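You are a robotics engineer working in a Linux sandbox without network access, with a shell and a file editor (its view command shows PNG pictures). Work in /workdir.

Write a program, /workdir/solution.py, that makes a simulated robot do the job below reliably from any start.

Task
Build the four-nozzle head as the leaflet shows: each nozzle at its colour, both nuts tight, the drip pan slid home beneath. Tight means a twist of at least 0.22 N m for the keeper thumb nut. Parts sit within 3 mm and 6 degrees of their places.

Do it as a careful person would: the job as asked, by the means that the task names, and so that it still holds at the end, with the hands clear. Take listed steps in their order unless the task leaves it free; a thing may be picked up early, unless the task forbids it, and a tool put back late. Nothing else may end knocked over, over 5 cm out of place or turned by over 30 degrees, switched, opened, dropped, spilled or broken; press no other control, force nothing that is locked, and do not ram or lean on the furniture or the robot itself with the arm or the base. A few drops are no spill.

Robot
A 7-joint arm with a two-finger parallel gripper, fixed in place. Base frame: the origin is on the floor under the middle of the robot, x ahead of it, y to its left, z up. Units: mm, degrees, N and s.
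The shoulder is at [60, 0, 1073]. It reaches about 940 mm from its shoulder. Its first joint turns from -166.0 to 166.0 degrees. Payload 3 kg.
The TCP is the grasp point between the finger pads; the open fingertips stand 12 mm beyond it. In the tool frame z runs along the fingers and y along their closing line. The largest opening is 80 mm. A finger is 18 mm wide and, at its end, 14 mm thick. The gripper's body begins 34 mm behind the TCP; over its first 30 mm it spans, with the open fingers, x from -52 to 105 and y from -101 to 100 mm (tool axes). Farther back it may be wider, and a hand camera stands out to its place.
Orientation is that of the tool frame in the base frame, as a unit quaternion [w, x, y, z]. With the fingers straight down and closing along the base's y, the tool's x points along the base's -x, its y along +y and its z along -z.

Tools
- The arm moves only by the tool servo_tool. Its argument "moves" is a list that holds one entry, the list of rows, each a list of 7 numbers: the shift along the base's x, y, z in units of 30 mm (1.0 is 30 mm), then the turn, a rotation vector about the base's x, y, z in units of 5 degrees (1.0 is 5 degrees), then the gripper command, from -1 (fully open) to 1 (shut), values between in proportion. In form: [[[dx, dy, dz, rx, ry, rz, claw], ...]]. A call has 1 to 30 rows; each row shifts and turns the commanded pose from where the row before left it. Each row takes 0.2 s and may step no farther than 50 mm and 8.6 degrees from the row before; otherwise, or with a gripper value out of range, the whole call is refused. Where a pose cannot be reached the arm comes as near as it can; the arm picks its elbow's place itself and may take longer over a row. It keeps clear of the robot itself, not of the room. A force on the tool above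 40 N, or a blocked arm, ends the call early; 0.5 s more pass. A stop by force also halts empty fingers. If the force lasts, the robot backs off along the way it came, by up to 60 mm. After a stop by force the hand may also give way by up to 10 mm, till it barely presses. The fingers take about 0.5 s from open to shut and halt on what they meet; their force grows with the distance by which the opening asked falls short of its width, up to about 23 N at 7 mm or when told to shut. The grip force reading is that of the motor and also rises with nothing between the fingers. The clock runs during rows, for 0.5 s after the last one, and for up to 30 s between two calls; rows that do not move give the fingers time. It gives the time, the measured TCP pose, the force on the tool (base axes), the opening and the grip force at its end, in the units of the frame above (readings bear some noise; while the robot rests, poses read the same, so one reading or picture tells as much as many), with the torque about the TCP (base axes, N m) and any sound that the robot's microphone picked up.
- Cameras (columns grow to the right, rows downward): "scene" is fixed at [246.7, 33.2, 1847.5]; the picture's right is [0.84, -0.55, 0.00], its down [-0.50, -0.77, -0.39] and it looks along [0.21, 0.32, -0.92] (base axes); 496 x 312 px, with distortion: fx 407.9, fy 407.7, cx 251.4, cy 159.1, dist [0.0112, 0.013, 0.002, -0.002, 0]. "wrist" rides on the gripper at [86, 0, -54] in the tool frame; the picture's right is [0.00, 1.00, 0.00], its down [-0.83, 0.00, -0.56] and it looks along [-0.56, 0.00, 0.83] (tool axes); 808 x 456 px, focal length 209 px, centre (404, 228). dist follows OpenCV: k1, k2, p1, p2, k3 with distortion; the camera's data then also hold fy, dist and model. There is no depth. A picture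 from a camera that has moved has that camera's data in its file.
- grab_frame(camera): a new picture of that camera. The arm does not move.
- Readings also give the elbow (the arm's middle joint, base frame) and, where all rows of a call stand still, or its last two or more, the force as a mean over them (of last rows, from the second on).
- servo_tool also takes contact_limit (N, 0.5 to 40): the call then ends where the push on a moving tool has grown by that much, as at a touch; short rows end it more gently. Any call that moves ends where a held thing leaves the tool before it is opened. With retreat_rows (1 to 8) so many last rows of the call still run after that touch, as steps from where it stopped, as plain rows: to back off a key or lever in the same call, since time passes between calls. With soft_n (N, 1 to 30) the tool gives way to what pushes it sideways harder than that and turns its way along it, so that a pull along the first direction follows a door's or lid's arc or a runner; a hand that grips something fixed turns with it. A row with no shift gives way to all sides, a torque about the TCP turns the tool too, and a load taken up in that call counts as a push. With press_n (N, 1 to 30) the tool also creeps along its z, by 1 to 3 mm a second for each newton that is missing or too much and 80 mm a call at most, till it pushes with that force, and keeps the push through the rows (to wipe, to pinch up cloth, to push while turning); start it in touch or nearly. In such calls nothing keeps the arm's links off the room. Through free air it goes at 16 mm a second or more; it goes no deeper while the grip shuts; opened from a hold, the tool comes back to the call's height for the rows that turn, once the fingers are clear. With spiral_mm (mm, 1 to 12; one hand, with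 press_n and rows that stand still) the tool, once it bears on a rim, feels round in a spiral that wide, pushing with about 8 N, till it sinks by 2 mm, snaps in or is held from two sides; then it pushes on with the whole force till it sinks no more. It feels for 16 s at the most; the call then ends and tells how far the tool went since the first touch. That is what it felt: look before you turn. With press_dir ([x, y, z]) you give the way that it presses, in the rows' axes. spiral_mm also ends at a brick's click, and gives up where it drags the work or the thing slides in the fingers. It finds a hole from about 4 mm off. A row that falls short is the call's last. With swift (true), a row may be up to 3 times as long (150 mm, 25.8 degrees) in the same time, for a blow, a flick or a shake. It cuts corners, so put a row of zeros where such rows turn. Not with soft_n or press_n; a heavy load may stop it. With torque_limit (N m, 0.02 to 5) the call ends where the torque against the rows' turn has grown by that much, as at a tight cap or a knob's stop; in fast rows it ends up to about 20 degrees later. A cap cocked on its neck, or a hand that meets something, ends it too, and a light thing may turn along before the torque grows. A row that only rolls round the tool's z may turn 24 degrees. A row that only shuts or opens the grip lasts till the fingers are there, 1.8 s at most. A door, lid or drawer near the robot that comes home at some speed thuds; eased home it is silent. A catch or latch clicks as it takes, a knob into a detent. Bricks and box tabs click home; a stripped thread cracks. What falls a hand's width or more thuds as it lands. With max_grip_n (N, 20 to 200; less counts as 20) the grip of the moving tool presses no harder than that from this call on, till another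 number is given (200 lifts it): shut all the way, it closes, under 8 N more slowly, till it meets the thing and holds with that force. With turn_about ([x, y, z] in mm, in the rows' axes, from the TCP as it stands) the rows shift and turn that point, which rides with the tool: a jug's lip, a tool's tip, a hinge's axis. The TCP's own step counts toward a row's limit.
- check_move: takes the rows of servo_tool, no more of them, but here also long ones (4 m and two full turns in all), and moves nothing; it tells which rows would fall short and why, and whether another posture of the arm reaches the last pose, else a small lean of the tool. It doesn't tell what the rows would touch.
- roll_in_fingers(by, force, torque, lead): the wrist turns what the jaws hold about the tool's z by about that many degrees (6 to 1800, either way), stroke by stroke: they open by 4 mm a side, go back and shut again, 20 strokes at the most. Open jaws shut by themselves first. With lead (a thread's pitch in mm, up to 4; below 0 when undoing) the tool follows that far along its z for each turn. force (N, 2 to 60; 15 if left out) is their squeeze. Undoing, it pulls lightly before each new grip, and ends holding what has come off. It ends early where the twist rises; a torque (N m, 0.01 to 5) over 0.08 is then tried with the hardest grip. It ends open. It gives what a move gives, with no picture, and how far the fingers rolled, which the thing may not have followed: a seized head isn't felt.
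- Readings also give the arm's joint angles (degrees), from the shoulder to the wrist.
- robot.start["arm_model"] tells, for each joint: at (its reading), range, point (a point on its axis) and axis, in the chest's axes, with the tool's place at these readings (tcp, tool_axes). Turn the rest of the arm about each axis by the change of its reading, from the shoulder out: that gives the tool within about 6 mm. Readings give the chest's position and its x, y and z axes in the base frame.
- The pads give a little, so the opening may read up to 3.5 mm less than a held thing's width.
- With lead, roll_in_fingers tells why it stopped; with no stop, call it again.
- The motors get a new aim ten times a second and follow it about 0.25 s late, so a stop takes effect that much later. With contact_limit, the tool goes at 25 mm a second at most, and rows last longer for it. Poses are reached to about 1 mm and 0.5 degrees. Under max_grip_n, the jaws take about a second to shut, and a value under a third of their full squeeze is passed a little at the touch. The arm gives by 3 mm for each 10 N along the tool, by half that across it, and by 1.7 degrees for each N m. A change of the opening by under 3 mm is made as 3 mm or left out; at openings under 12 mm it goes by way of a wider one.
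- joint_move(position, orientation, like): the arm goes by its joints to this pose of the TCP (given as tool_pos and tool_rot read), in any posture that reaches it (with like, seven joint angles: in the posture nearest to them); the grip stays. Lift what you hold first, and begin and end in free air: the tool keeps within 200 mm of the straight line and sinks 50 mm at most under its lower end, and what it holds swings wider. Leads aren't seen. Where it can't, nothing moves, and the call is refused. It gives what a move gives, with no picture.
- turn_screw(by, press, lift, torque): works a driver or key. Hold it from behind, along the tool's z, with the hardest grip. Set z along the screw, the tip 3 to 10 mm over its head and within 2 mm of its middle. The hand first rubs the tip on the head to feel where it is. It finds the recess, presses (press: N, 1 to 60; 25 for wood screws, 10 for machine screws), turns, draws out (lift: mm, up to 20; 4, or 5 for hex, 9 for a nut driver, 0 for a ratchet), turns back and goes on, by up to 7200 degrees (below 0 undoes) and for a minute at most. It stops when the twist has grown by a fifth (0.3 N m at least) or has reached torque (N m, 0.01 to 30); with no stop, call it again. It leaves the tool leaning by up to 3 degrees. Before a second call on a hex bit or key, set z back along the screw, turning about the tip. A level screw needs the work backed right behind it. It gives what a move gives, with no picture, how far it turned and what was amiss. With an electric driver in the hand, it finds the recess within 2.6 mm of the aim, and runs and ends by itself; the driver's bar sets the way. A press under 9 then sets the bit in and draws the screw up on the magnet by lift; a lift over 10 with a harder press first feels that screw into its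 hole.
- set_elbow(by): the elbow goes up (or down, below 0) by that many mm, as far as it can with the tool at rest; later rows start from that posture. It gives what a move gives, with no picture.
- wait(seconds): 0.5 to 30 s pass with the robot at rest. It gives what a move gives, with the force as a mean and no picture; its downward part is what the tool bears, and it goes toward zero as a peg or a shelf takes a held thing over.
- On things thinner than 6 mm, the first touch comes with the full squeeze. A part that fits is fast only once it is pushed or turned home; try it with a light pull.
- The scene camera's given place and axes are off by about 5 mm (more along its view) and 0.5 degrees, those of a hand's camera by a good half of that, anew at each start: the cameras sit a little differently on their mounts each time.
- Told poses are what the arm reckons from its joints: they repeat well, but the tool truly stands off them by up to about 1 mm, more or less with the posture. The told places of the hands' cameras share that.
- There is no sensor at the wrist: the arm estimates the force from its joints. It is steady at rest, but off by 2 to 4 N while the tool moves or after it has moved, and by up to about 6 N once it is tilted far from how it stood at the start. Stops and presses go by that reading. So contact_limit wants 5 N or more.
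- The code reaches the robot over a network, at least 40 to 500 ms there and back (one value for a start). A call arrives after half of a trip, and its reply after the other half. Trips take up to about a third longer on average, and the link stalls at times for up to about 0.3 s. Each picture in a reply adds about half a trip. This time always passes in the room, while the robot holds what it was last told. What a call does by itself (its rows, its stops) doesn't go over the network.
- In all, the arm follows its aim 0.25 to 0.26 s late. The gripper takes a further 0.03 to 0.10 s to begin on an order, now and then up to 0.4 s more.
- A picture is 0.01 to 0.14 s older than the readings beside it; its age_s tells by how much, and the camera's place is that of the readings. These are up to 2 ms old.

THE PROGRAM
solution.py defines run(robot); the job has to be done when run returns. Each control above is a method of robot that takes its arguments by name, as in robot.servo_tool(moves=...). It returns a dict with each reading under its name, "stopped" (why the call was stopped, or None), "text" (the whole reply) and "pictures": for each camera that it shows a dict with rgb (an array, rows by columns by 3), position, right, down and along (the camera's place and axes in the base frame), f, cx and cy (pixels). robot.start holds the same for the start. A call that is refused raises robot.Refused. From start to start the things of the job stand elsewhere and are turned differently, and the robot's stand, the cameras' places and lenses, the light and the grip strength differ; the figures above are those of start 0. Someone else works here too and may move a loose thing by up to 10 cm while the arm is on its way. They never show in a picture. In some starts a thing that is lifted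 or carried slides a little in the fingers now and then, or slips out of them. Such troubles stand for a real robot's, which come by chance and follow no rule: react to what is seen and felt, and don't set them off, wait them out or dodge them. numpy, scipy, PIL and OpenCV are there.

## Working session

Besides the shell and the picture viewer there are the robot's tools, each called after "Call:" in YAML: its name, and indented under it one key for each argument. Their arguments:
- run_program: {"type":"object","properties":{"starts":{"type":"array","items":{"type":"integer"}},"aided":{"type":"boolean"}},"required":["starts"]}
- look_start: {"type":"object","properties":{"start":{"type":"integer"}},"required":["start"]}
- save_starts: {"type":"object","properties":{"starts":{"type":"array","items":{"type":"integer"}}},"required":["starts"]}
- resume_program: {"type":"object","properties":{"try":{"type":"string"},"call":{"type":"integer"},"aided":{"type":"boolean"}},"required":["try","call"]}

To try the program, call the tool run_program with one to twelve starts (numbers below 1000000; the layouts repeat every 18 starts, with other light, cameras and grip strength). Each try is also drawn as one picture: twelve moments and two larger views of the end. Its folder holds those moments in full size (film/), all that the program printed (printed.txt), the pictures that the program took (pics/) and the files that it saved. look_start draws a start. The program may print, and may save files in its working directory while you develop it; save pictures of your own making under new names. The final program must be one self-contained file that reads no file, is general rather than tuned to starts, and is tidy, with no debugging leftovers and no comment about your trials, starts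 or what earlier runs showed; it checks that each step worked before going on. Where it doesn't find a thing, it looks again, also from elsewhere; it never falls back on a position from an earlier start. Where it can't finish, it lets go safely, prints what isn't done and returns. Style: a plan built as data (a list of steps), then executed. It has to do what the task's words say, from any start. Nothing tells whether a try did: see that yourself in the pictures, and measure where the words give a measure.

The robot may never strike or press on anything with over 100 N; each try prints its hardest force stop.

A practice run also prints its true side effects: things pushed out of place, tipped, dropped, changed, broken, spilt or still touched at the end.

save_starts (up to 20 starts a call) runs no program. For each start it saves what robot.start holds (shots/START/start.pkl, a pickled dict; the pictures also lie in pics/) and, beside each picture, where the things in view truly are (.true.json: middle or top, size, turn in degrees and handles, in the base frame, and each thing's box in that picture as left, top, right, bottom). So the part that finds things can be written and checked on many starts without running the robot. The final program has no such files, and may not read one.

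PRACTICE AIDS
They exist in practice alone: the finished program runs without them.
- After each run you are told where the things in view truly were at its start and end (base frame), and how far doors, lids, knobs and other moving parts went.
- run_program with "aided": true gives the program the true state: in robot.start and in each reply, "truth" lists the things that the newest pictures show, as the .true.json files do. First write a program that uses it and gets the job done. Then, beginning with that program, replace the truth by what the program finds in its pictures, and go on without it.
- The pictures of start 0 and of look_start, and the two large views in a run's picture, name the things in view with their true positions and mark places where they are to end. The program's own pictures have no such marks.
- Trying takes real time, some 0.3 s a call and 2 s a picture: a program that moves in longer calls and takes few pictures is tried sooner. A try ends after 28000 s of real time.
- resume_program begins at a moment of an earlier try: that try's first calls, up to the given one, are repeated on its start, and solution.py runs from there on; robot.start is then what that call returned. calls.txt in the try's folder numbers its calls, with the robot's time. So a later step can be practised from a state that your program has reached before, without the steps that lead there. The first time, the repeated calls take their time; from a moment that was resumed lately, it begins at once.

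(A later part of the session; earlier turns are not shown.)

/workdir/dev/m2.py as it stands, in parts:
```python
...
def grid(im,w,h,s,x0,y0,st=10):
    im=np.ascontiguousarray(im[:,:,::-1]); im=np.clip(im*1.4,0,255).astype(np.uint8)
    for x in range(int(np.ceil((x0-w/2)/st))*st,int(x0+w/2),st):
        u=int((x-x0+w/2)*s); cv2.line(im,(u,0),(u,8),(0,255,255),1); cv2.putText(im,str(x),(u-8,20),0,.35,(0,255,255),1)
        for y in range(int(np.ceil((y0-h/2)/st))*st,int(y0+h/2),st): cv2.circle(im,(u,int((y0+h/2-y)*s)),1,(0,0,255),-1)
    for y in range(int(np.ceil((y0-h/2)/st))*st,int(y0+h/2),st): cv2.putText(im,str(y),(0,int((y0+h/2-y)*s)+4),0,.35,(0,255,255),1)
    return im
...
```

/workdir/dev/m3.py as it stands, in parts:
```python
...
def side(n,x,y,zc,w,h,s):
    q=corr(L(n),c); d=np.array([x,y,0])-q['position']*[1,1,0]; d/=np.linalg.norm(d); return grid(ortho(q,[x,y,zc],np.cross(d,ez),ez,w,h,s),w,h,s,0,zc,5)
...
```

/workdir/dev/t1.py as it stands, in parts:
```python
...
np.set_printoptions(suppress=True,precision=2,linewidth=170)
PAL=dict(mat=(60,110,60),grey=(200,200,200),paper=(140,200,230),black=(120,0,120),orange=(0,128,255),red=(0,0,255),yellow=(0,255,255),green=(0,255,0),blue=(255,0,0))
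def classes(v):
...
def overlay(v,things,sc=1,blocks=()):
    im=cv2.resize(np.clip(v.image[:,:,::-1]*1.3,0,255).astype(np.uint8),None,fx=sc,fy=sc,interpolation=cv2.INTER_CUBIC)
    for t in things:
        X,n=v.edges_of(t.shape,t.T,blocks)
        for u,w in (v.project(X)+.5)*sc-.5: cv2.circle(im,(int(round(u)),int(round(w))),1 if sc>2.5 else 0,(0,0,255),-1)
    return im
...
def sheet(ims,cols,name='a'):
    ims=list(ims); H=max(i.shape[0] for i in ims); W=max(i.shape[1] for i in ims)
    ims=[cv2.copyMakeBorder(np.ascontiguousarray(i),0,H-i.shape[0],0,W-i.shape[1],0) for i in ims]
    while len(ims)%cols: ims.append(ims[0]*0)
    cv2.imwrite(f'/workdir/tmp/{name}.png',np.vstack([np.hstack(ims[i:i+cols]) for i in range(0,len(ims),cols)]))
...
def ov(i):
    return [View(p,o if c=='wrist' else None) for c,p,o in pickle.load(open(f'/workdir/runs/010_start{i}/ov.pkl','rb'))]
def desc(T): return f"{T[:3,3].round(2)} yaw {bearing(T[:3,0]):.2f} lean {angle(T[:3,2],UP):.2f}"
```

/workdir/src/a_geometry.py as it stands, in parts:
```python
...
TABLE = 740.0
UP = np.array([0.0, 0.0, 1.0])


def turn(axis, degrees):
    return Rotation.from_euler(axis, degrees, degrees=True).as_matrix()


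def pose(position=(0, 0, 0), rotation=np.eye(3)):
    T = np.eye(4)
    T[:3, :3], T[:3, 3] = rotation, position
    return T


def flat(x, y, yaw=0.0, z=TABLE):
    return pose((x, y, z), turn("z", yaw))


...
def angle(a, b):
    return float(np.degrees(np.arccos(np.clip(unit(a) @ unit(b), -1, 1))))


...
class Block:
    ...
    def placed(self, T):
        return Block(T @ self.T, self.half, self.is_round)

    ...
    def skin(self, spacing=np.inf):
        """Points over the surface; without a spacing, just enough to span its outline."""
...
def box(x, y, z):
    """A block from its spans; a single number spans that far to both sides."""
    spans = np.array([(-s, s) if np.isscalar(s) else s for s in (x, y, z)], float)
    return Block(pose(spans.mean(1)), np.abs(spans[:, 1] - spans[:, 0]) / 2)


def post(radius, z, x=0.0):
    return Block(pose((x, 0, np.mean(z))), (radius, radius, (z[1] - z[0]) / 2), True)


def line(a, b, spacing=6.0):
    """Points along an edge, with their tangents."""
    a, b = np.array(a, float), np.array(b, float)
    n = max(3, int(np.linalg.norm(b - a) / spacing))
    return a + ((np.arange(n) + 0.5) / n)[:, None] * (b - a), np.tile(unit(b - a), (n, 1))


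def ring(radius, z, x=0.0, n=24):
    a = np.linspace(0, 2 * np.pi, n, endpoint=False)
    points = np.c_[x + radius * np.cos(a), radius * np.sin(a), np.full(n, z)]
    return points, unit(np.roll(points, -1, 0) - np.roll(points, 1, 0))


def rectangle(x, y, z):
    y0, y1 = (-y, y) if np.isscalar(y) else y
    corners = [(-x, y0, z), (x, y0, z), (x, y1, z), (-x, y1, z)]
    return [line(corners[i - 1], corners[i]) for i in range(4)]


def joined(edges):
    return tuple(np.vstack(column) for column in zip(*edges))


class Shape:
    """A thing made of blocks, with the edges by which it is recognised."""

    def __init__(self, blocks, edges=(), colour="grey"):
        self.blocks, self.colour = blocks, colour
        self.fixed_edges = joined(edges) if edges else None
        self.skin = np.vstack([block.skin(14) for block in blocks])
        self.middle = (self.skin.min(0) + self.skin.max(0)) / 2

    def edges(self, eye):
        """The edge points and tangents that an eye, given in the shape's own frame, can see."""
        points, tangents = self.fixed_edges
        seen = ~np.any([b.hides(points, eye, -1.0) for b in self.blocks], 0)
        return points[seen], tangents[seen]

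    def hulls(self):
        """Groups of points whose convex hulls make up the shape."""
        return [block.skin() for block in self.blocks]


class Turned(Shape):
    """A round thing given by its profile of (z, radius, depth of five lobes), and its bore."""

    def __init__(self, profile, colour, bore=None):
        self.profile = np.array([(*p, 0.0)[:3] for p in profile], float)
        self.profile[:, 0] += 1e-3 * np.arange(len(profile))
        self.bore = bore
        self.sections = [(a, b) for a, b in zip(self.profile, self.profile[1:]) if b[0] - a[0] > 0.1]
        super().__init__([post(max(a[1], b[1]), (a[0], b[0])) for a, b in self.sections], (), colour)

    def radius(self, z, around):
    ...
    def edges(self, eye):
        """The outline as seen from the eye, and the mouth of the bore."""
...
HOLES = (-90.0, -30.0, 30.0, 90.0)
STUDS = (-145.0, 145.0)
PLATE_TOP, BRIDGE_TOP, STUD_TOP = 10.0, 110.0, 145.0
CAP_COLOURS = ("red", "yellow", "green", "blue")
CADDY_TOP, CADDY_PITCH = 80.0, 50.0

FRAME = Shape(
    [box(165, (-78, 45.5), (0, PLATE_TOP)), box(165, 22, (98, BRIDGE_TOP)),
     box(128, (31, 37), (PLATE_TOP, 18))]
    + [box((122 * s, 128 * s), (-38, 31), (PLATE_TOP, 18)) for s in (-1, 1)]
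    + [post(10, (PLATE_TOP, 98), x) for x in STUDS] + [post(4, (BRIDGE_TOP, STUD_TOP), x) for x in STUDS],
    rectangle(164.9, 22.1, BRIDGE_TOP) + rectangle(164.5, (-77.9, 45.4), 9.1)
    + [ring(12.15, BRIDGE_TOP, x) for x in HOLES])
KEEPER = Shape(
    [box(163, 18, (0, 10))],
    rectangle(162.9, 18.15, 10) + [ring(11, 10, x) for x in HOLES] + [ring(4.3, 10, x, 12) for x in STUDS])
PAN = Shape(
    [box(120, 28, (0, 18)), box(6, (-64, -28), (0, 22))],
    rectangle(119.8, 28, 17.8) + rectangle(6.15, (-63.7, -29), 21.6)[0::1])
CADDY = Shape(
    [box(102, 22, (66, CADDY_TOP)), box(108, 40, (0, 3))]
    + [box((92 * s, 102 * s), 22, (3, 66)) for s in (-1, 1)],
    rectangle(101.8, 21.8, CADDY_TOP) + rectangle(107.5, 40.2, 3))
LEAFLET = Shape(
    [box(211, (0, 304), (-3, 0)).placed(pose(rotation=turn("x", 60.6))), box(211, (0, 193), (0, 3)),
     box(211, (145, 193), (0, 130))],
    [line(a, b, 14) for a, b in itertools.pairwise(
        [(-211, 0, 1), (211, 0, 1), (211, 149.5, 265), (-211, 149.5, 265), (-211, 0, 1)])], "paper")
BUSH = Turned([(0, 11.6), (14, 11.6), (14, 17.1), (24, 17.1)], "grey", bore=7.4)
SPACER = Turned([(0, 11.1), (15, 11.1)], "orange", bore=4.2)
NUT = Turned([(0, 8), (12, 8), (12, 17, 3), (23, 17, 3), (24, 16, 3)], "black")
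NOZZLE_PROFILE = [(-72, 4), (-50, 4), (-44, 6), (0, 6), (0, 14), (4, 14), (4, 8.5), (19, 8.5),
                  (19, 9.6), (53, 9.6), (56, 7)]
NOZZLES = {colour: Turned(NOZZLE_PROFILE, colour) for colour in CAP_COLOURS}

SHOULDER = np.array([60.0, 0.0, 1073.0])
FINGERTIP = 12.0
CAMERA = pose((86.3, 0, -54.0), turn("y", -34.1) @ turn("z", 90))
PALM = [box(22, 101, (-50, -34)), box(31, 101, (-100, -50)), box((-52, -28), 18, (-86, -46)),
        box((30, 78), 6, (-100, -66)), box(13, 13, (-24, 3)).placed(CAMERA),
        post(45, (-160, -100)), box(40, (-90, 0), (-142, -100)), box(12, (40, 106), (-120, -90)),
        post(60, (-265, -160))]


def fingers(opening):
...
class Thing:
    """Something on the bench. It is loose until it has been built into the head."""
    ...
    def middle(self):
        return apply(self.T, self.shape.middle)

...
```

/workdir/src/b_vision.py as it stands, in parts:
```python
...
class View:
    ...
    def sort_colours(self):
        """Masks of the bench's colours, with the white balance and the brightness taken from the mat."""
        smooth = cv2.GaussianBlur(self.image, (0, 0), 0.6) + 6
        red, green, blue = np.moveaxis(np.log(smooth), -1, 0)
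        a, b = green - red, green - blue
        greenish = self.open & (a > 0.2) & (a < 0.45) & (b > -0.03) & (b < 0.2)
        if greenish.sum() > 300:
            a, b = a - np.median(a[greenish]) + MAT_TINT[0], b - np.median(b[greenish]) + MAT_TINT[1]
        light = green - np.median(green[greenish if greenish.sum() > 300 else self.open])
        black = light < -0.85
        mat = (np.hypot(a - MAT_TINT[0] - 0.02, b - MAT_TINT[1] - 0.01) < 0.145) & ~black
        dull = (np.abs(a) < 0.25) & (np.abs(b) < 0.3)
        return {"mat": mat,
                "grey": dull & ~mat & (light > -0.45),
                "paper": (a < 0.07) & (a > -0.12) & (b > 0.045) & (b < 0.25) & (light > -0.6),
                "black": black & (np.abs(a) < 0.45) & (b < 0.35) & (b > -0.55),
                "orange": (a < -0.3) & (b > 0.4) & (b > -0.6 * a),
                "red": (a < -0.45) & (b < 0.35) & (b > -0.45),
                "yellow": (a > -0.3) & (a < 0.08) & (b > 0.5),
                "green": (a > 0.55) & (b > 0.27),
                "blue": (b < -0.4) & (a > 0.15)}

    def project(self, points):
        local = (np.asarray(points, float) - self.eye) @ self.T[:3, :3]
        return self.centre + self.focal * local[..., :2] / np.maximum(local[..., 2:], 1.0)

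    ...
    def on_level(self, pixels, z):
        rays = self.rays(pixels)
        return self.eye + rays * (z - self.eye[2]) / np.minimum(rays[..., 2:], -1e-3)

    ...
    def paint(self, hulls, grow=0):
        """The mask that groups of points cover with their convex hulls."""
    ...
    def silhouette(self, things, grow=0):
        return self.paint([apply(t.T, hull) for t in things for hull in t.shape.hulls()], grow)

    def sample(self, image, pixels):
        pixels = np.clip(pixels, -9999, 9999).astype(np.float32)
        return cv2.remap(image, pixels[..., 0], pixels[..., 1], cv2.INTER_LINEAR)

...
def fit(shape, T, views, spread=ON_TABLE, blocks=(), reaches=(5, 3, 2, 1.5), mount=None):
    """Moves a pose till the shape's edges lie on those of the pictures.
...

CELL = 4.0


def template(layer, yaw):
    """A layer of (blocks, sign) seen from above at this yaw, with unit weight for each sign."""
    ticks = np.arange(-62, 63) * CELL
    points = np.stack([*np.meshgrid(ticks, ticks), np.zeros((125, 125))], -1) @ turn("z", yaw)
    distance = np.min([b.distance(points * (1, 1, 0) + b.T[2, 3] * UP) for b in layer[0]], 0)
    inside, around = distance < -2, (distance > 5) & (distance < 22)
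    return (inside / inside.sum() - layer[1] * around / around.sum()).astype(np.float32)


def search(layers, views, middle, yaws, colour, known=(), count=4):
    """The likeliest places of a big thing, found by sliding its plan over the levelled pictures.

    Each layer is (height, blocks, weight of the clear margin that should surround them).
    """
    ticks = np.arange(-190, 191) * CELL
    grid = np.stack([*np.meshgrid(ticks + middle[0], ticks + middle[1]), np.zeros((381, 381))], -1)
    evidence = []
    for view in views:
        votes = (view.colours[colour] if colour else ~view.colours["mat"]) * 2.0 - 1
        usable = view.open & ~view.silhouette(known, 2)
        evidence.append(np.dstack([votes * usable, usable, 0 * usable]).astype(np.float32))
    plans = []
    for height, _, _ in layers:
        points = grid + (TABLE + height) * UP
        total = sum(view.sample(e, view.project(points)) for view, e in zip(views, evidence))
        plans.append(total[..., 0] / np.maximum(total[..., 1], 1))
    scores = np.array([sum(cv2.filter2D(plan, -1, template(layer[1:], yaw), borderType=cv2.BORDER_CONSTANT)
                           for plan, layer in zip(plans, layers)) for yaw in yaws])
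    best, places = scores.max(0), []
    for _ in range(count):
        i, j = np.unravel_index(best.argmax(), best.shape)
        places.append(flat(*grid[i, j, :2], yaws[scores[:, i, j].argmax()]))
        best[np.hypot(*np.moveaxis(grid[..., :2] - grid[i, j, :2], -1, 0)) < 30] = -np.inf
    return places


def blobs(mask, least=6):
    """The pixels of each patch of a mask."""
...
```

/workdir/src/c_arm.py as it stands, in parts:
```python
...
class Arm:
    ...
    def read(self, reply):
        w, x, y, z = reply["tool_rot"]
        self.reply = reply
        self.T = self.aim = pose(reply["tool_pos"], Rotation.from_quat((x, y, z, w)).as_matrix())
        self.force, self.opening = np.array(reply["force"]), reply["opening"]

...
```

View /workdir/tmp/a.png

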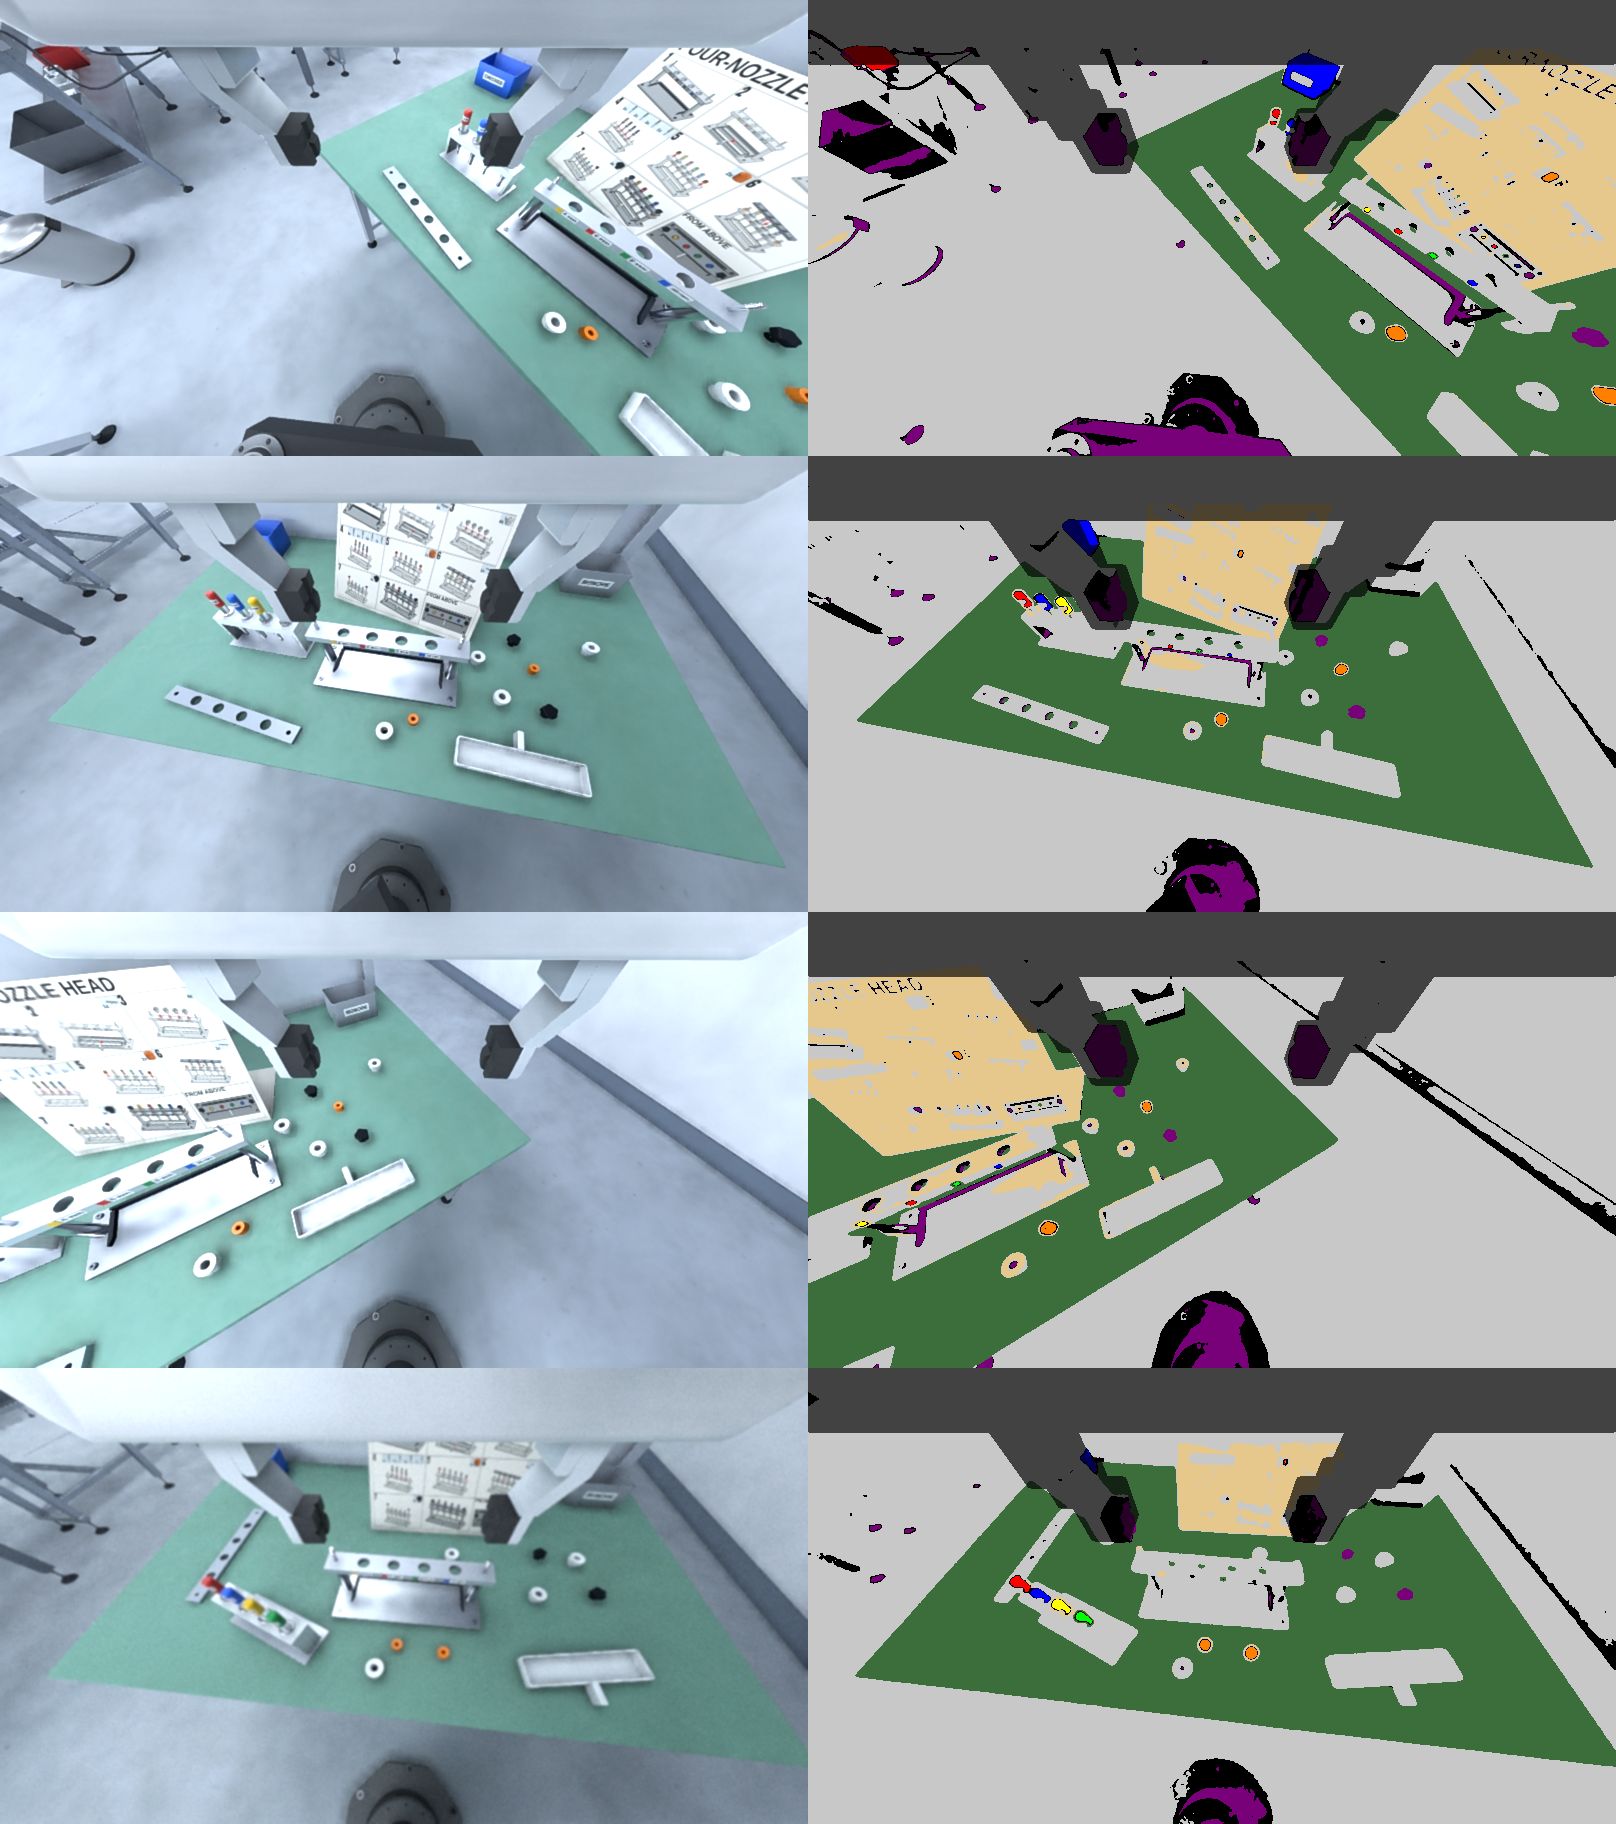

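```bash
cd /workdir; python3 - <<'EOF'
import re
s=open('src/b_vision.py').read()
a=s.index('CELL = 4.0'); 
s=s[:a]+'''CELL = 4.0


def grid_about(middle, reach):
    ticks = np.arange(-(reach // CELL), reach // CELL + 1) * CELL
    return np.stack([*np.meshgrid(ticks + middle[0], ticks + middle[1]), np.zeros((len(ticks),) * 2)], -1)


def levelled(views, masks, usable, points):
    """Each picture's vote at these points: 1 in its mask, -1 outside it, 0 where it can't tell."""
    return np.array([view.sample(np.float32((mask * 2.0 - 1) * ok), view.project(points))
                     for view, mask, ok in zip(views, masks, usable)])


def search(plan, colour, views, usable, grid, yaws, count):
    """The likeliest places of a thing, with scores up to 1, found by sliding its plan over the bench.

    The plan lists (height, blocks): at that height they show the colour, with mat around them.
    """
    scores = np.zeros((len(yaws), *grid.shape[:2]), np.float32)
    for height, blocks in plan:
        points = grid + (TABLE + height) * UP
        votes = levelled(views, [v.colours[colour] for v in views], usable, points)
        body = votes.sum(0) / np.maximum(np.abs(votes).sum(0), 1)
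        votes = levelled(views, [v.colours["mat"] for v in views], usable, points)
        mat = np.where(votes.max(0) > 0, votes.max(0), votes.min(0))
        patch = grid_about((0, 0), 24 + max(np.linalg.norm(b.skin()[:, :2], axis=1).max() for b in blocks))
        for score, yaw in zip(scores, yaws):
            distance = np.min([b.distance(patch @ turn("z", yaw) + b.T[2, 3] * UP) for b in blocks], 0)
            for image, kernel in ((body, distance < -2), (mat, (distance > 5) & (distance < 20))):
                score += cv2.filter2D(image, -1, np.float32(kernel / kernel.sum()), borderType=cv2.BORDER_CONSTANT)
    best, places = scores.max(0) / (2 * len(plan)), []
    for _ in range(count):
        i, j = np.unravel_index(best.argmax(), best.shape)
        places.append((float(best[i, j]), flat(*grid[i, j, :2], yaws[scores[:, i, j].argmax()])))
        best[np.linalg.norm(grid - grid[i, j], axis=-1) < 28] = -1
    return places


'''
s=s.replace('''        dull = (np.abs(a) < 0.25) & (np.abs(b) < 0.3)
        return {"mat": mat,
                "grey": dull & ~mat & (light > -0.45),
                "paper": (a < 0.07) & (a > -0.12) & (b > 0.045) & (b < 0.25) & (light > -0.6),
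''','''        return {"mat": mat, "any": ~mat,
                "grey": (np.abs(a) < 0.25) & (np.abs(b) < 0.3) & ~mat & (light > -0.45),
''')
open('src/b_vision.py','w').write(s)
s=open('src/a_geometry.py').read()
s=s.replace('[0::1]','').replace(', "paper")',')')
open('src/a_geometry.py','w').write(s)
s=open('dev/t1.py').read().replace("paper=(140,200,230),","")
open('dev/t1.py','w').write(s)
EOF
cat > dev/t2.py <<'EOF'
exec(open('/workdir/dev/t1.py').read())
import sys
PL={'frame':(FRAME,[(9,FRAME.blocks[:1]),(105,FRAME.blocks[1:2])],np.arange(0,360,5)),
 'leaflet':(LEAFLET,[(2,[box(211,(0,190),1)]),(130,[box(211,(70,160),1)])],np.arange(0,360,5)),
 'pan':(PAN,[(15,PAN.blocks)],np.arange(0,360,5)),
 'caddy':(CADDY,[(2,CADDY.blocks[1:2]),(78,CADDY.blocks[:1])],np.arange(0,180,5)),
 'keeper':(KEEPER,[(8,KEEPER.blocks)],np.arange(0,180,4))}
ims=[]
for i in (0,1,7,10,12):
    V=[v for v in ov(i) if v.on_hand]
    pts=np.vstack([v.on_level(np.argwhere(cv2.erode(np.uint8(v.colours['mat']&v.open),np.ones((9,9))))[::5,::-1],TABLE) for v in V])
    hull=cv2.convexHull(np.float32(pts[:,:2]))[:,0]; hull=np.c_[hull,np.full(len(hull),TABLE)]
    known=[]; grid=grid_about(hull.mean(0),760)
    for n,(sh,plan,yaws) in PL.items():
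        t=time.time()
        us=[v.open&v.paint([hull],6)&~v.silhouette(known,2) for v in V]
        c=search(plan,'any',V,us,grid,yaws,3); t1=time.time()-t
        bl=[b for k in known for b in k.blocks]
        F=[fit(sh,T,V,blocks=bl,reaches=(8,5,3,2)) for s,T in c]
        print(i,n,f'{t1:.1f} {time.time()-t:.1f}',[(round(s,2),round(f.support,2)) for (s,_),f in zip(c,F)],desc(F[0].T))
        known.append(Thing(sh,F[0].T))
    us=[v.open&v.paint([hull],6)&~v.silhouette(known,2) for v in V]
    for sh,r,h,n in ((BUSH,17,19,6),(SPACER,11,10,4),(NUT,15,18,4)):
        c=search([(h,[post(r,(0,1))])],sh.colour,V,us,grid,[0],n)
        print('   ',[(round(s,2),*T[:2,3].round().astype(int).tolist()) for s,T in c])
        known+=[Thing(sh,T) for s,T in c[:n-2]]
    ims.append(overlay(V[1],known)[::-1,::-1])
sheet(ims,2)
EOF
python3 dev/t2.py
```

```text
0 frame 1.4 1.5 [(0.86, 0.46), (0.73, 0.35), (0.7, 0.33)] [467.21 460.45 739.6 ] yaw -45.55 lean 0.00
0 leaflet 1.8 1.8 [(nan, 0.0), (nan, 0.0), (nan, 0.0)] [-200.77 -385.54  740.  ] yaw 0.00 lean 0.00
0 pan 1.3 1.4 [(0.99, 0.45), (0.79, 0.36), (0.74, 0.3)] [587.67 214.22 739.99] yaw 40.15 lean 0.00
0 caddy 1.2 1.2 [(nan, 0.0), (nan, 0.0), (nan, 0.0)] [-200.77 -385.54  740.  ] yaw 0.00 lean 0.00
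0 keeper 0.4 0.5 [(0.95, 0.75), (0.83, 0.45), (0.82, 0.48)] [173.4  494.39 739.72] yaw 119.73 lean 0.00
    [(nan, -201, -386), (nan, -173, -386), (nan, -145, -386), (nan, -117, -386), (nan, -89, -386), (nan, -61, -386)]
    [(nan, -201, -386), (nan, -173, -386), (nan, -145, -386), (nan, -117, -386)]
    [(nan, -201, -386), (nan, -173, -386), (nan, -145, -386), (nan, -117, -386)]
1 frame 1.3 1.4 [(0.69, 0.48), (0.59, 0.18), (0.58, 0.22)] [560.69  96.64 740.37] yaw -89.53 lean 0.00
1 leaflet 1.7 1.7 [(nan, 0.25), (nan, 0.0), (nan, 0.11)] [-154.63 -794.12  740.  ] yaw -5.67 lean 0.00
1 pan 1.3 1.4 [(0.99, 0.44), (0.77, 0.28), (0.77, 0.34)] [ 416.83 -227.43  740.01] yaw -73.46 lean 0.00
1 caddy 1.2 1.3 [(nan, 0.0), (nan, 0.0), (nan, 0.0)] [-151.3  -790.18  740.  ] yaw 0.00 lean 0.00
1 keeper 0.4 0.5 [(0.93, 0.51), (0.82, 0.23), (0.77, 0.26)] [405.83 231.85 739.95] yaw 86.78 lean 0.00
    [(nan, -151, -790), (nan, -123, -790), (nan, -95, -790), (nan, -67, -790), (nan, -39, -790), (nan, -11, -790)]
    [(nan, -151, -790), (nan, -123, -790), (nan, -95, -790), (nan, -67, -790)]
    [(nan, -151, -790), (nan, -123, -790), (nan, -95, -790), (nan, -67, -790)]
7 frame 1.4 1.5 [(0.89, 0.5), (0.73, 0.32), (0.72, 0.33)] [652.56  47.81 739.75] yaw -89.91 lean 0.00
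7 leaflet 1.7 1.8 [(nan, 0.12), (nan, 0.05), (nan, 0.05)] [ -38.65 -763.85  740.  ] yaw 0.36 lean 0.00
7 pan 1.3 1.4 [(0.99, 0.6), (0.77, 0.25), (0.77, 0.37)] [ 516.36 -304.96  739.85] yaw -81.00 lean 0.00
7 caddy 1.1 1.1 [(nan, 0.0), (nan, 0.0), (nan, 0.0)] [ -35.4  -765.96  740.  ] yaw 0.00 lean 0.00
7 keeper 0.4 0.5 [(0.96, 0.63), (0.85, 0.39), (0.81, 0.43)] [741.63 528.14 739.7 ] yaw 177.08 lean 0.00
    [(nan, -35, -766), (nan, -7, -766), (nan, 21, -766), (nan, 49, -766), (nan, 77, -766), (nan, 105, -766)]
    [(nan, -35, -766), (nan, -7, -766), (nan, 21, -766), (nan, 49, -766)]
    [(nan, -35, -766), (nan, -7, -766), (nan, 21, -766), (nan, 49, -766)]
10 frame 1.2 1.3 [(0.88, 0.67), (0.74, 0.41), (0.7, 0.42)] [395.97 537.64 739.99] yaw -45.18 lean 0.00
10 leaflet 1.5 1.5 [(nan, 0.0), (nan, 0.0), (nan, 0.0)] [-254.5  -150.71  740.  ] yaw 0.00 lean 0.00
10 pan 1.1 1.2 [(1.0, 0.74), (0.77, 0.44), (0.76, 0.45)] [473.24 208.1  739.99] yaw 132.12 lean 0.00
10 caddy 1.1 1.2 [(nan, 0.0), (nan, 0.0), (nan, 0.0)] [-254.5  -150.71  740.  ] yaw 0.00 lean 0.00
10 keeper 0.4 0.5 [(0.94, 0.99), (0.82, 0.55), (0.81, 0.53)] [ 50.29 636.1  739.87] yaw 126.94 lean 0.00
    [(nan, -254, -151), (nan, -226, -151), (nan, -198, -151), (nan, -170, -151), (nan, -142, -151), (nan, -114, -151)]
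    [(nan, -254, -151), (nan, -226, -151), (nan, -198, -151), (nan, -170, -151)]
    [(nan, -254, -151), (nan, -226, -151), (nan, -198, -151), (nan, -170, -151)]
12 frame 1.4 1.5 [(0.68, 0.46), (0.57, 0.2), (0.57, 0.2)] [395.23 393.86 740.49] yaw -44.73 lean 0.00
12 leaflet 1.7 1.7 [(nan, 0.0), (nan, 0.0), (nan, 0.0)] [-291.9  -306.55  740.  ] yaw 0.00 lean 0.00
12 pan 1.3 1.3 [(0.99, 0.67), (0.78, 0.52), (0.77, 0.53)] [539.21  10.94 740.09] yaw 130.60 lean 0.00
12 caddy 1.2 1.2 [(nan, 0.0), (nan, 0.0), (nan, 0.0)] [-291.9  -306.55  740.  ] yaw 0.00 lean 0.00
12 keeper 0.5 0.6 [(0.92, 0.53), (0.8, 0.3), (0.79, 0.29)] [100.68 454.49 740.12] yaw 115.66 lean 0.00
    [(nan, -292, -307), (nan, -264, -307), (nan, -236, -307), (nan, -208, -307), (nan, -180, -307), (nan, -152, -307)]
    [(nan, -292, -307), (nan, -264, -307), (nan, -236, -307), (nan, -208, -307)]
    [(nan, -292, -307), (nan, -264, -307), (nan, -236, -307), (nan, -208, -307)]<string>:488: RuntimeWarning: invalid value encountered in divide
```

View /workdir/tmp/a.png

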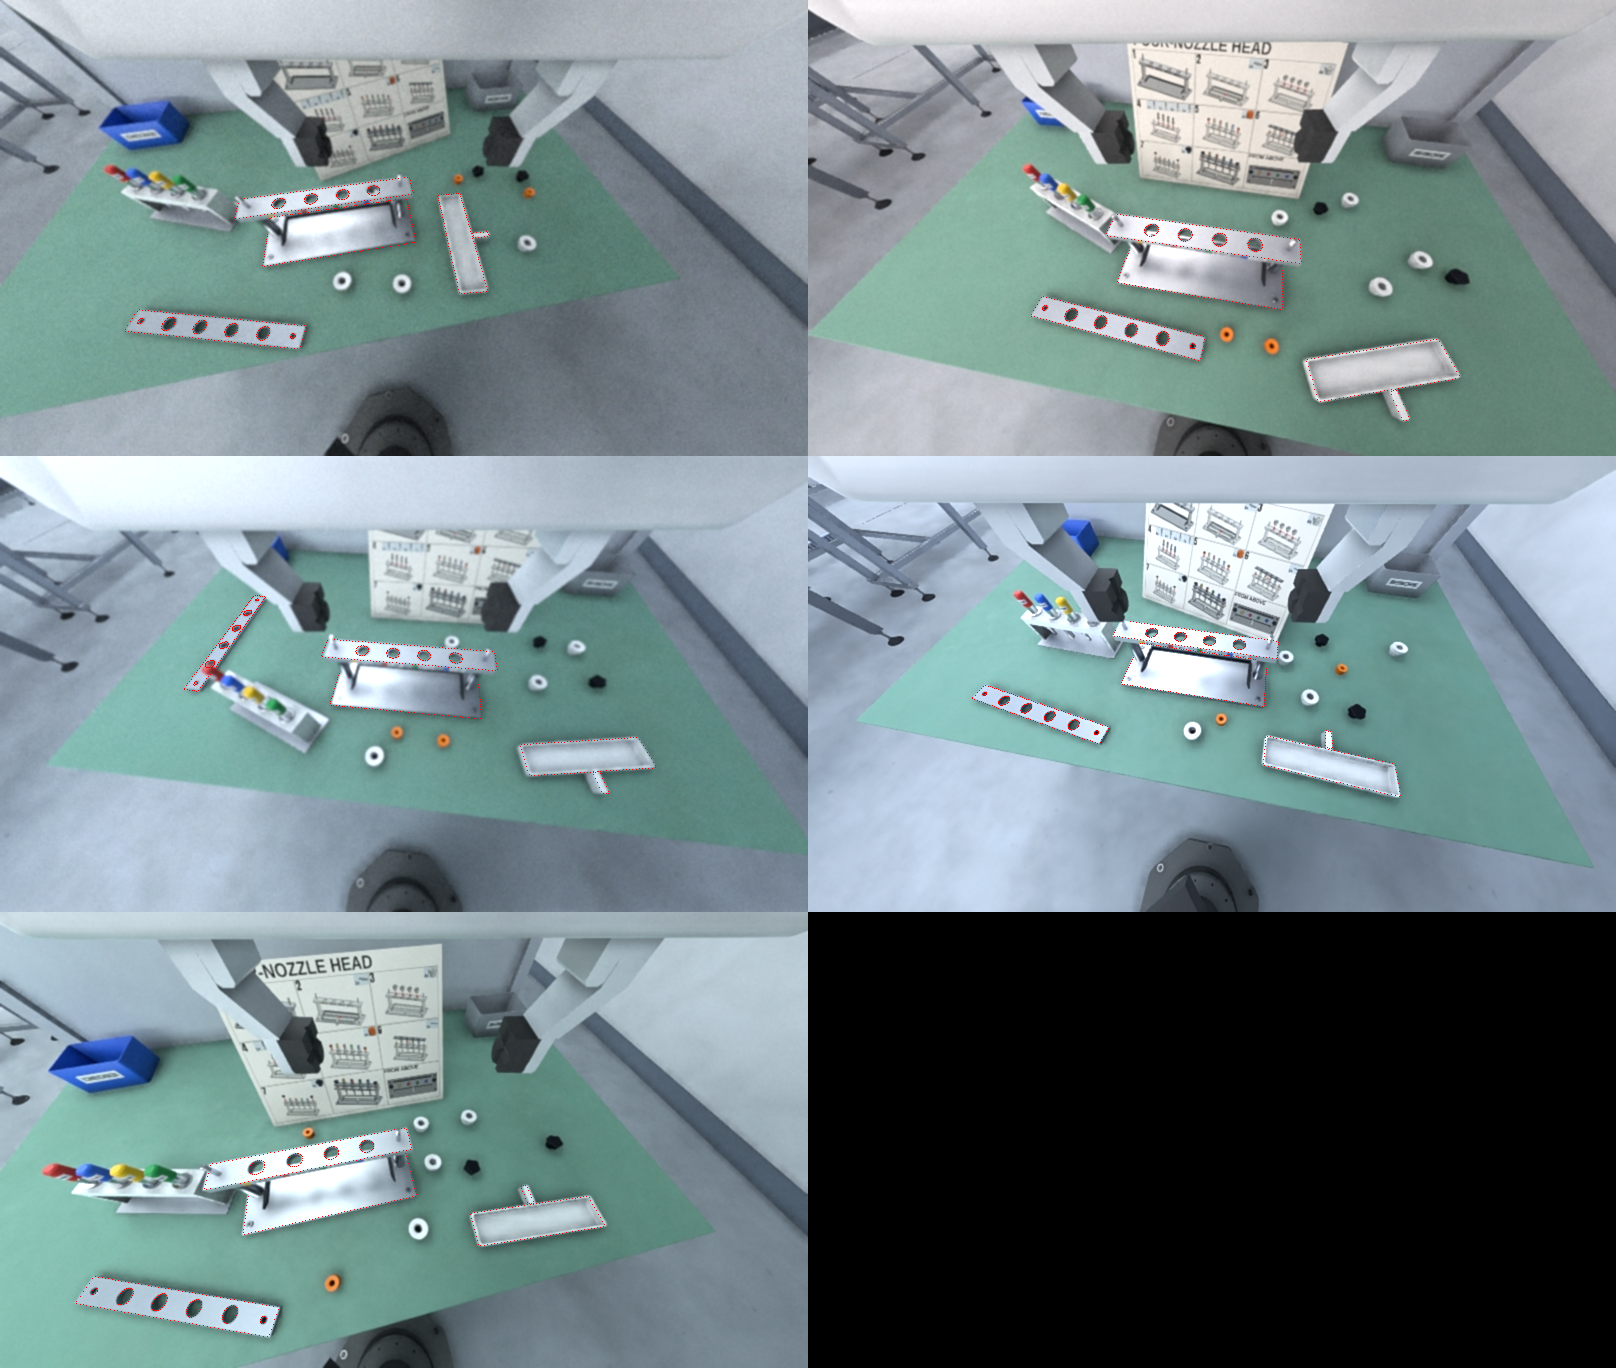

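```bash
cd /workdir; python3 - <<'EOF'
s=open('src/a_geometry.py').read()
a=s.index('class Shape:'); b=s.index('    def edges(self, eye):\n        """The edge points')
s=s[:a]+'''class Shape:
    """A thing made of blocks, with the edges and the plan (see search) by which it is recognised."""

    def __init__(self, name, blocks, edges=(), plan=(), colour="any"):
        self.name, self.blocks, self.plan, self.colour = name, blocks, plan, colour
        self.fixed_edges = joined(edges) if edges else None
        self.skin = np.vstack([block.skin(12) for block in blocks])
        self.low, self.high = self.skin.min(0), self.skin.max(0)
        self.middle = (self.low + self.high) / 2

    def gap(self, points):
        """The least distance to points given in the shape's own frame, up to FAR."""
        near = points[((points > self.low - FAR) & (points < self.high + FAR)).all(1)]
        return min(FAR, *(b.distance(near).min() for b in self.blocks)) if len(near) else FAR

'''+s[b:]
s=s.replace('''    def __init__(self, profile, colour, bore=None):''','''    def __init__(self, name, profile, plan, colour, bore=None):''')
s=s.replace('''        super().__init__([post(max(a[1], b[1]), (a[0], b[0])) for a, b in self.sections], (), colour)
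''','''        blocks = [post(max(a[1], b[1]), (a[0], b[0])) for a, b in self.sections]
        super().__init__(name, blocks, (), plan, colour)

    def resting(self, lean):
        """Its pose on a level top, middle over the origin, with its axis leaning so far towards x."""
        R = turn("y", lean)
        lowest = (self.profile[:, 0] * R[2, 2] - self.profile[:, 1] * abs(R[2, 0])).min()
        return pose((-R[0, 2] * self.middle[2], 0, -lowest), R)

    def leans(self):
        """The leans at which it can come to rest: one for each long side of its outline's hull."""
        outline = np.vstack([self.profile[:, :2], self.profile[:, :2] * (1, -1)])
        hull = cv2.convexHull(np.float32(outline))[:, 0]
        sides = [b - a for a, b in zip(hull, np.roll(hull, -1, 0)) if np.linalg.norm(b - a) > 8]
        return sorted({round(angle(np.array([-side[1], side[0]]), np.array([1.0, 0]))) for side in sides})
''')
s=s.replace('''UP = np.array([0.0, 0.0, 1.0])
''','''UP = np.array([0.0, 0.0, 1.0])
FAR = 30.0
''')
a=s.index('FRAME = Shape('); b=s.index('SHOULDER = ')
s=s[:a]+'''FRAME = Shape(
    "frame",
    [box(165, (-78, 45.5), (0, PLATE_TOP)), box(165, 22, (98, BRIDGE_TOP)), box(128, (31, 37), (PLATE_TOP, 18))]
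    + [box((122 * s, 128 * s), (-38, 31), (PLATE_TOP, 18)) for s in (-1, 1)]
    + [post(10, (PLATE_TOP, 98), x) for x in STUDS] + [post(4, (BRIDGE_TOP, STUD_TOP), x) for x in STUDS],
    rectangle(164.9, 22.1, BRIDGE_TOP) + rectangle(164.5, (-77.9, 45.4), 9.1)
    + [ring(12.15, BRIDGE_TOP, x) for x in HOLES],
    [(9, [box(165, (-78, 45), 9)]), (105, [box(165, 22, 9)])])
KEEPER = Shape(
    "keeper bar", [box(163, 18, (0, 10))],
    rectangle(162.9, 18.15, 10) + [ring(11, 10, x) for x in HOLES] + [ring(4.3, 10, x, 12) for x in STUDS],
    [(8, [box(163, 18, 9)])])
PAN = Shape(
    "drip pan", [box(120, 28, (0, 18)), box(6, (-64, -28), (0, 22))],
    rectangle(119.8, 28, 17.8) + rectangle(6.15, (-63.7, -29), 21.6),
    [(15, [box(120, 28, 9), box(6, (-64, -28), 9)])])
CADDY = Shape(
    "caddy", [box(102, 22, (66, CADDY_TOP)), box(108, 40, (0, 3))]
    + [box((92 * s, 102 * s), 22, (3, 66)) for s in (-1, 1)],
    rectangle(101.8, 21.8, CADDY_TOP) + rectangle(107.5, 40.2, 3),
    [(2, [box(108, 40, 9)]), (78, [box(102, 22, 9)])])
LEAFLET = Shape(
    "leaflet", [box(211, (0, 304), (-3, 0)).placed(pose(rotation=turn("x", 60.6))), box(211, (0, 193), (0, 3)),
                box(211, (145, 193), (0, 130))],
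    [line(a, b, 14) for a, b in itertools.pairwise(
        [(-211, 0, 1), (211, 0, 1), (211, 149.5, 265), (-211, 149.5, 265), (-211, 0, 1)])],
    [(2, [box(211, (0, 190), 9)]), (100, [box(211, (56, 150), 9)])])
BUSH = Turned("guide bush", [(0, 11.6), (14, 11.6), (14, 17.1), (24, 17.1)],
              [(18, [post(16, (-9, 9))])], "grey", bore=7.4)
SPACER = Turned("spacer", [(0, 11.1), (15, 11.1)], [(10, [post(10, (-9, 9))])], "orange", bore=4.2)
NUT = Turned("thumb nut", [(0, 8), (12, 8), (12, 17, 3), (23, 17, 3), (24, 16, 3)],
             [(16, [post(14, (-9, 9))])], "black")
NOZZLE_PROFILE = [(-72, 4), (-50, 4), (-44, 6), (0, 6), (0, 14), (4, 14), (4, 8.5), (19, 8.5),
                  (19, 9.6), (53, 9.6), (56, 7)]
NOZZLES = {colour: Turned(f"{colour} nozzle", NOZZLE_PROFILE, [(12, [post(9, (-9, 9))])], colour)
           for colour in CAP_COLOURS}

'''+s[b:]
open('src/a_geometry.py','w').write(s)
EOF
cat > dev/t2.py <<'EOF'
exec(open('/workdir/dev/t1.py').read())
for sh in (BUSH,SPACER,NUT,NOZZLES['red']): print(sh.name,sh.leans())
ims=[]
for i in (0,1,7,10,12):
    V=[v for v in ov(i) if v.on_hand]
    pts=np.vstack([v.on_level(np.argwhere(cv2.erode(np.uint8(v.colours['mat']&v.open),np.ones((9,9))))[::5,::-1],TABLE) for v in V])
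    hull=cv2.convexHull(np.float32(pts[:,:2]))[:,0]; hull=np.c_[hull,np.full(len(hull),TABLE)]
    known=[]; grid=grid_about(hull.mean(0),760)
    for sh in (FRAME,LEAFLET,PAN,CADDY,KEEPER):
        t=time.time()
        us=[v.open&v.paint([hull],6)&~v.silhouette(known,2) for v in V]
        c=search(sh.plan,'any',V,us,grid,np.arange(0,360,5),3); t1=time.time()-t
        bl=[b for k in known for b in k.blocks]
        F=[fit(sh,T,V,blocks=bl,reaches=(8,5,3,2)) for s,T in c]
        if sh in (LEAFLET,CADDY): print(i,sh.name,f'{t1:.1f} {time.time()-t:.1f}',[(round(s,2),round(f.support,2)) for (s,_),f in zip(c,F)],desc(F[0].T))
        known.append(Thing(sh,F[0].T))
    us=[v.open&v.paint([hull],6)&~v.silhouette(known,2) for v in V]
    for sh,n in ((BUSH,6),(SPACER,4),(NUT,4)):
        c=search(sh.plan,sh.colour,V,us,grid,[0],n)
        print('   ',[(round(s,2),*T[:2,3].round().astype(int).tolist()) for s,T in c])
        known+=[Thing(sh,T) for s,T in c[:n-2]]
    ims.append(overlay(V[1],known)[::-1,::-1])
sheet(ims,2)
EOF
python3 dev/t2.py
```

```text
guide bush [0, 69, 90, 180]
spacer [0, 90, 180]
thumb nut [0, 53, 90, 180]
red nozzle [82, 95, 180]
0 leaflet 1.7 1.7 [(0.51, 0.07), (0.51, 0.17), (0.49, 0.08)] [196.94 831.79 739.99] yaw -96.18 lean 0.00
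0 caddy 1.9 2.0 [(0.5, 0.14), (0.5, 0.17), (0.5, 0.12)] [149.78 517.41 740.  ] yaw 127.10 lean 0.00
    [(0.98, 659, 86), (0.94, 431, 262), (0.91, 367, 362), (0.74, 243, 370), (0.58, 1055, 510), (0.58, 227, 394)]
    [(0.91, 747, 298), (0.82, 811, 126), (0.39, 511, 718), (0.39, -53, 830)]
    [(0.99, 799, 266), (0.91, 839, 162), (0.38, 623, 170), (0.35, -49, 830)]
1 leaflet 1.4 1.5 [(0.43, 0.15), (0.43, 0.12), (0.42, 0.18)] [693.22 331.83 739.99] yaw 75.93 lean 0.00
1 caddy 2.1 2.2 [(0.52, 0.17), (0.52, 0.15), (0.52, 0.11)] [392.35 203.93 740.  ] yaw 86.01 lean 0.00
    [(0.96, 625, -350), (0.95, 765, -226), (0.95, 685, -58), (0.95, 553, -254), (0.72, 417, 374), (0.68, 977, 382)]
    [(0.98, 425, 34), (0.98, 417, -46), (0.41, 729, 694), (0.4, 357, -246)]
    [(1.0, 729, -154), (0.98, 601, -414), (0.41, 721, 682), (0.38, 365, -242)]
7 leaflet 1.6 1.6 [(0.44, 0.62), (0.41, 0.36), (0.4, 0.3)] [863.81 -39.34 739.91] yaw -89.13 lean 0.00
7 caddy 2.1 2.2 [(0.81, 0.73), (0.72, 0.51), (0.68, 0.57)] [544.97 320.87 739.83] yaw 69.12 lean 0.00
    [(0.96, 673, -250), (0.94, 477, 94), (0.9, 785, -366), (0.84, 777, -54), (0.55, 777, 350), (0.51, 1149, 306)]
    [(0.96, 529, 58), (0.95, 521, -34), (0.39, 789, 362), (0.37, 457, -314)]
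    [(1.0, 685, -386), (0.99, 793, -278), (0.38, 461, -314), (0.35, 785, 358)]
10 leaflet 1.6 1.7 [(0.37, 0.2), (0.37, 0.24), (0.36, 0.29)] [261.94 829.71 740.  ] yaw 110.84 lean 0.00
10 caddy 2.0 2.0 [(0.5, 0.16), (0.49, 0.19), (0.46, 0.19)] [ 66.76 585.17 740.01] yaw 124.71 lean 0.00
    [(0.9, 550, 325), (0.89, 838, 289), (0.86, 302, 409), (0.84, 586, 433), (0.75, -34, 745), (0.58, 598, 489)]
    [(0.98, 366, 397), (0.89, 674, 329), (0.5, 722, 473), (0.4, 522, 249)]
    [(1.0, 606, 241), (0.99, 702, 417), (0.39, 518, 245), (0.35, 778, 449)]
12 leaflet 1.5 1.5 [(0.44, 0.13), (0.43, 0.14), (0.43, 0.12)] [288.7  652.18 740.  ] yaw 127.39 lean 0.00
12 caddy 2.2 2.3 [(0.55, 0.13), (0.53, 0.26), (0.5, 0.13)] [137.87 407.19 740.01] yaw -59.18 lean 0.00
    [(0.95, 684, 217), (0.93, 536, 233), (0.9, 604, 301), (0.88, 404, 189), (0.72, 44, 585), (0.63, 56, 549)]
    [(1.0, 260, 265), (0.83, 444, 513), (0.4, 588, 49), (0.4, 876, 141)]
    [(1.0, 724, 25), (0.99, 568, 157), (0.39, 584, 49), (0.37, 880, 145)]
```

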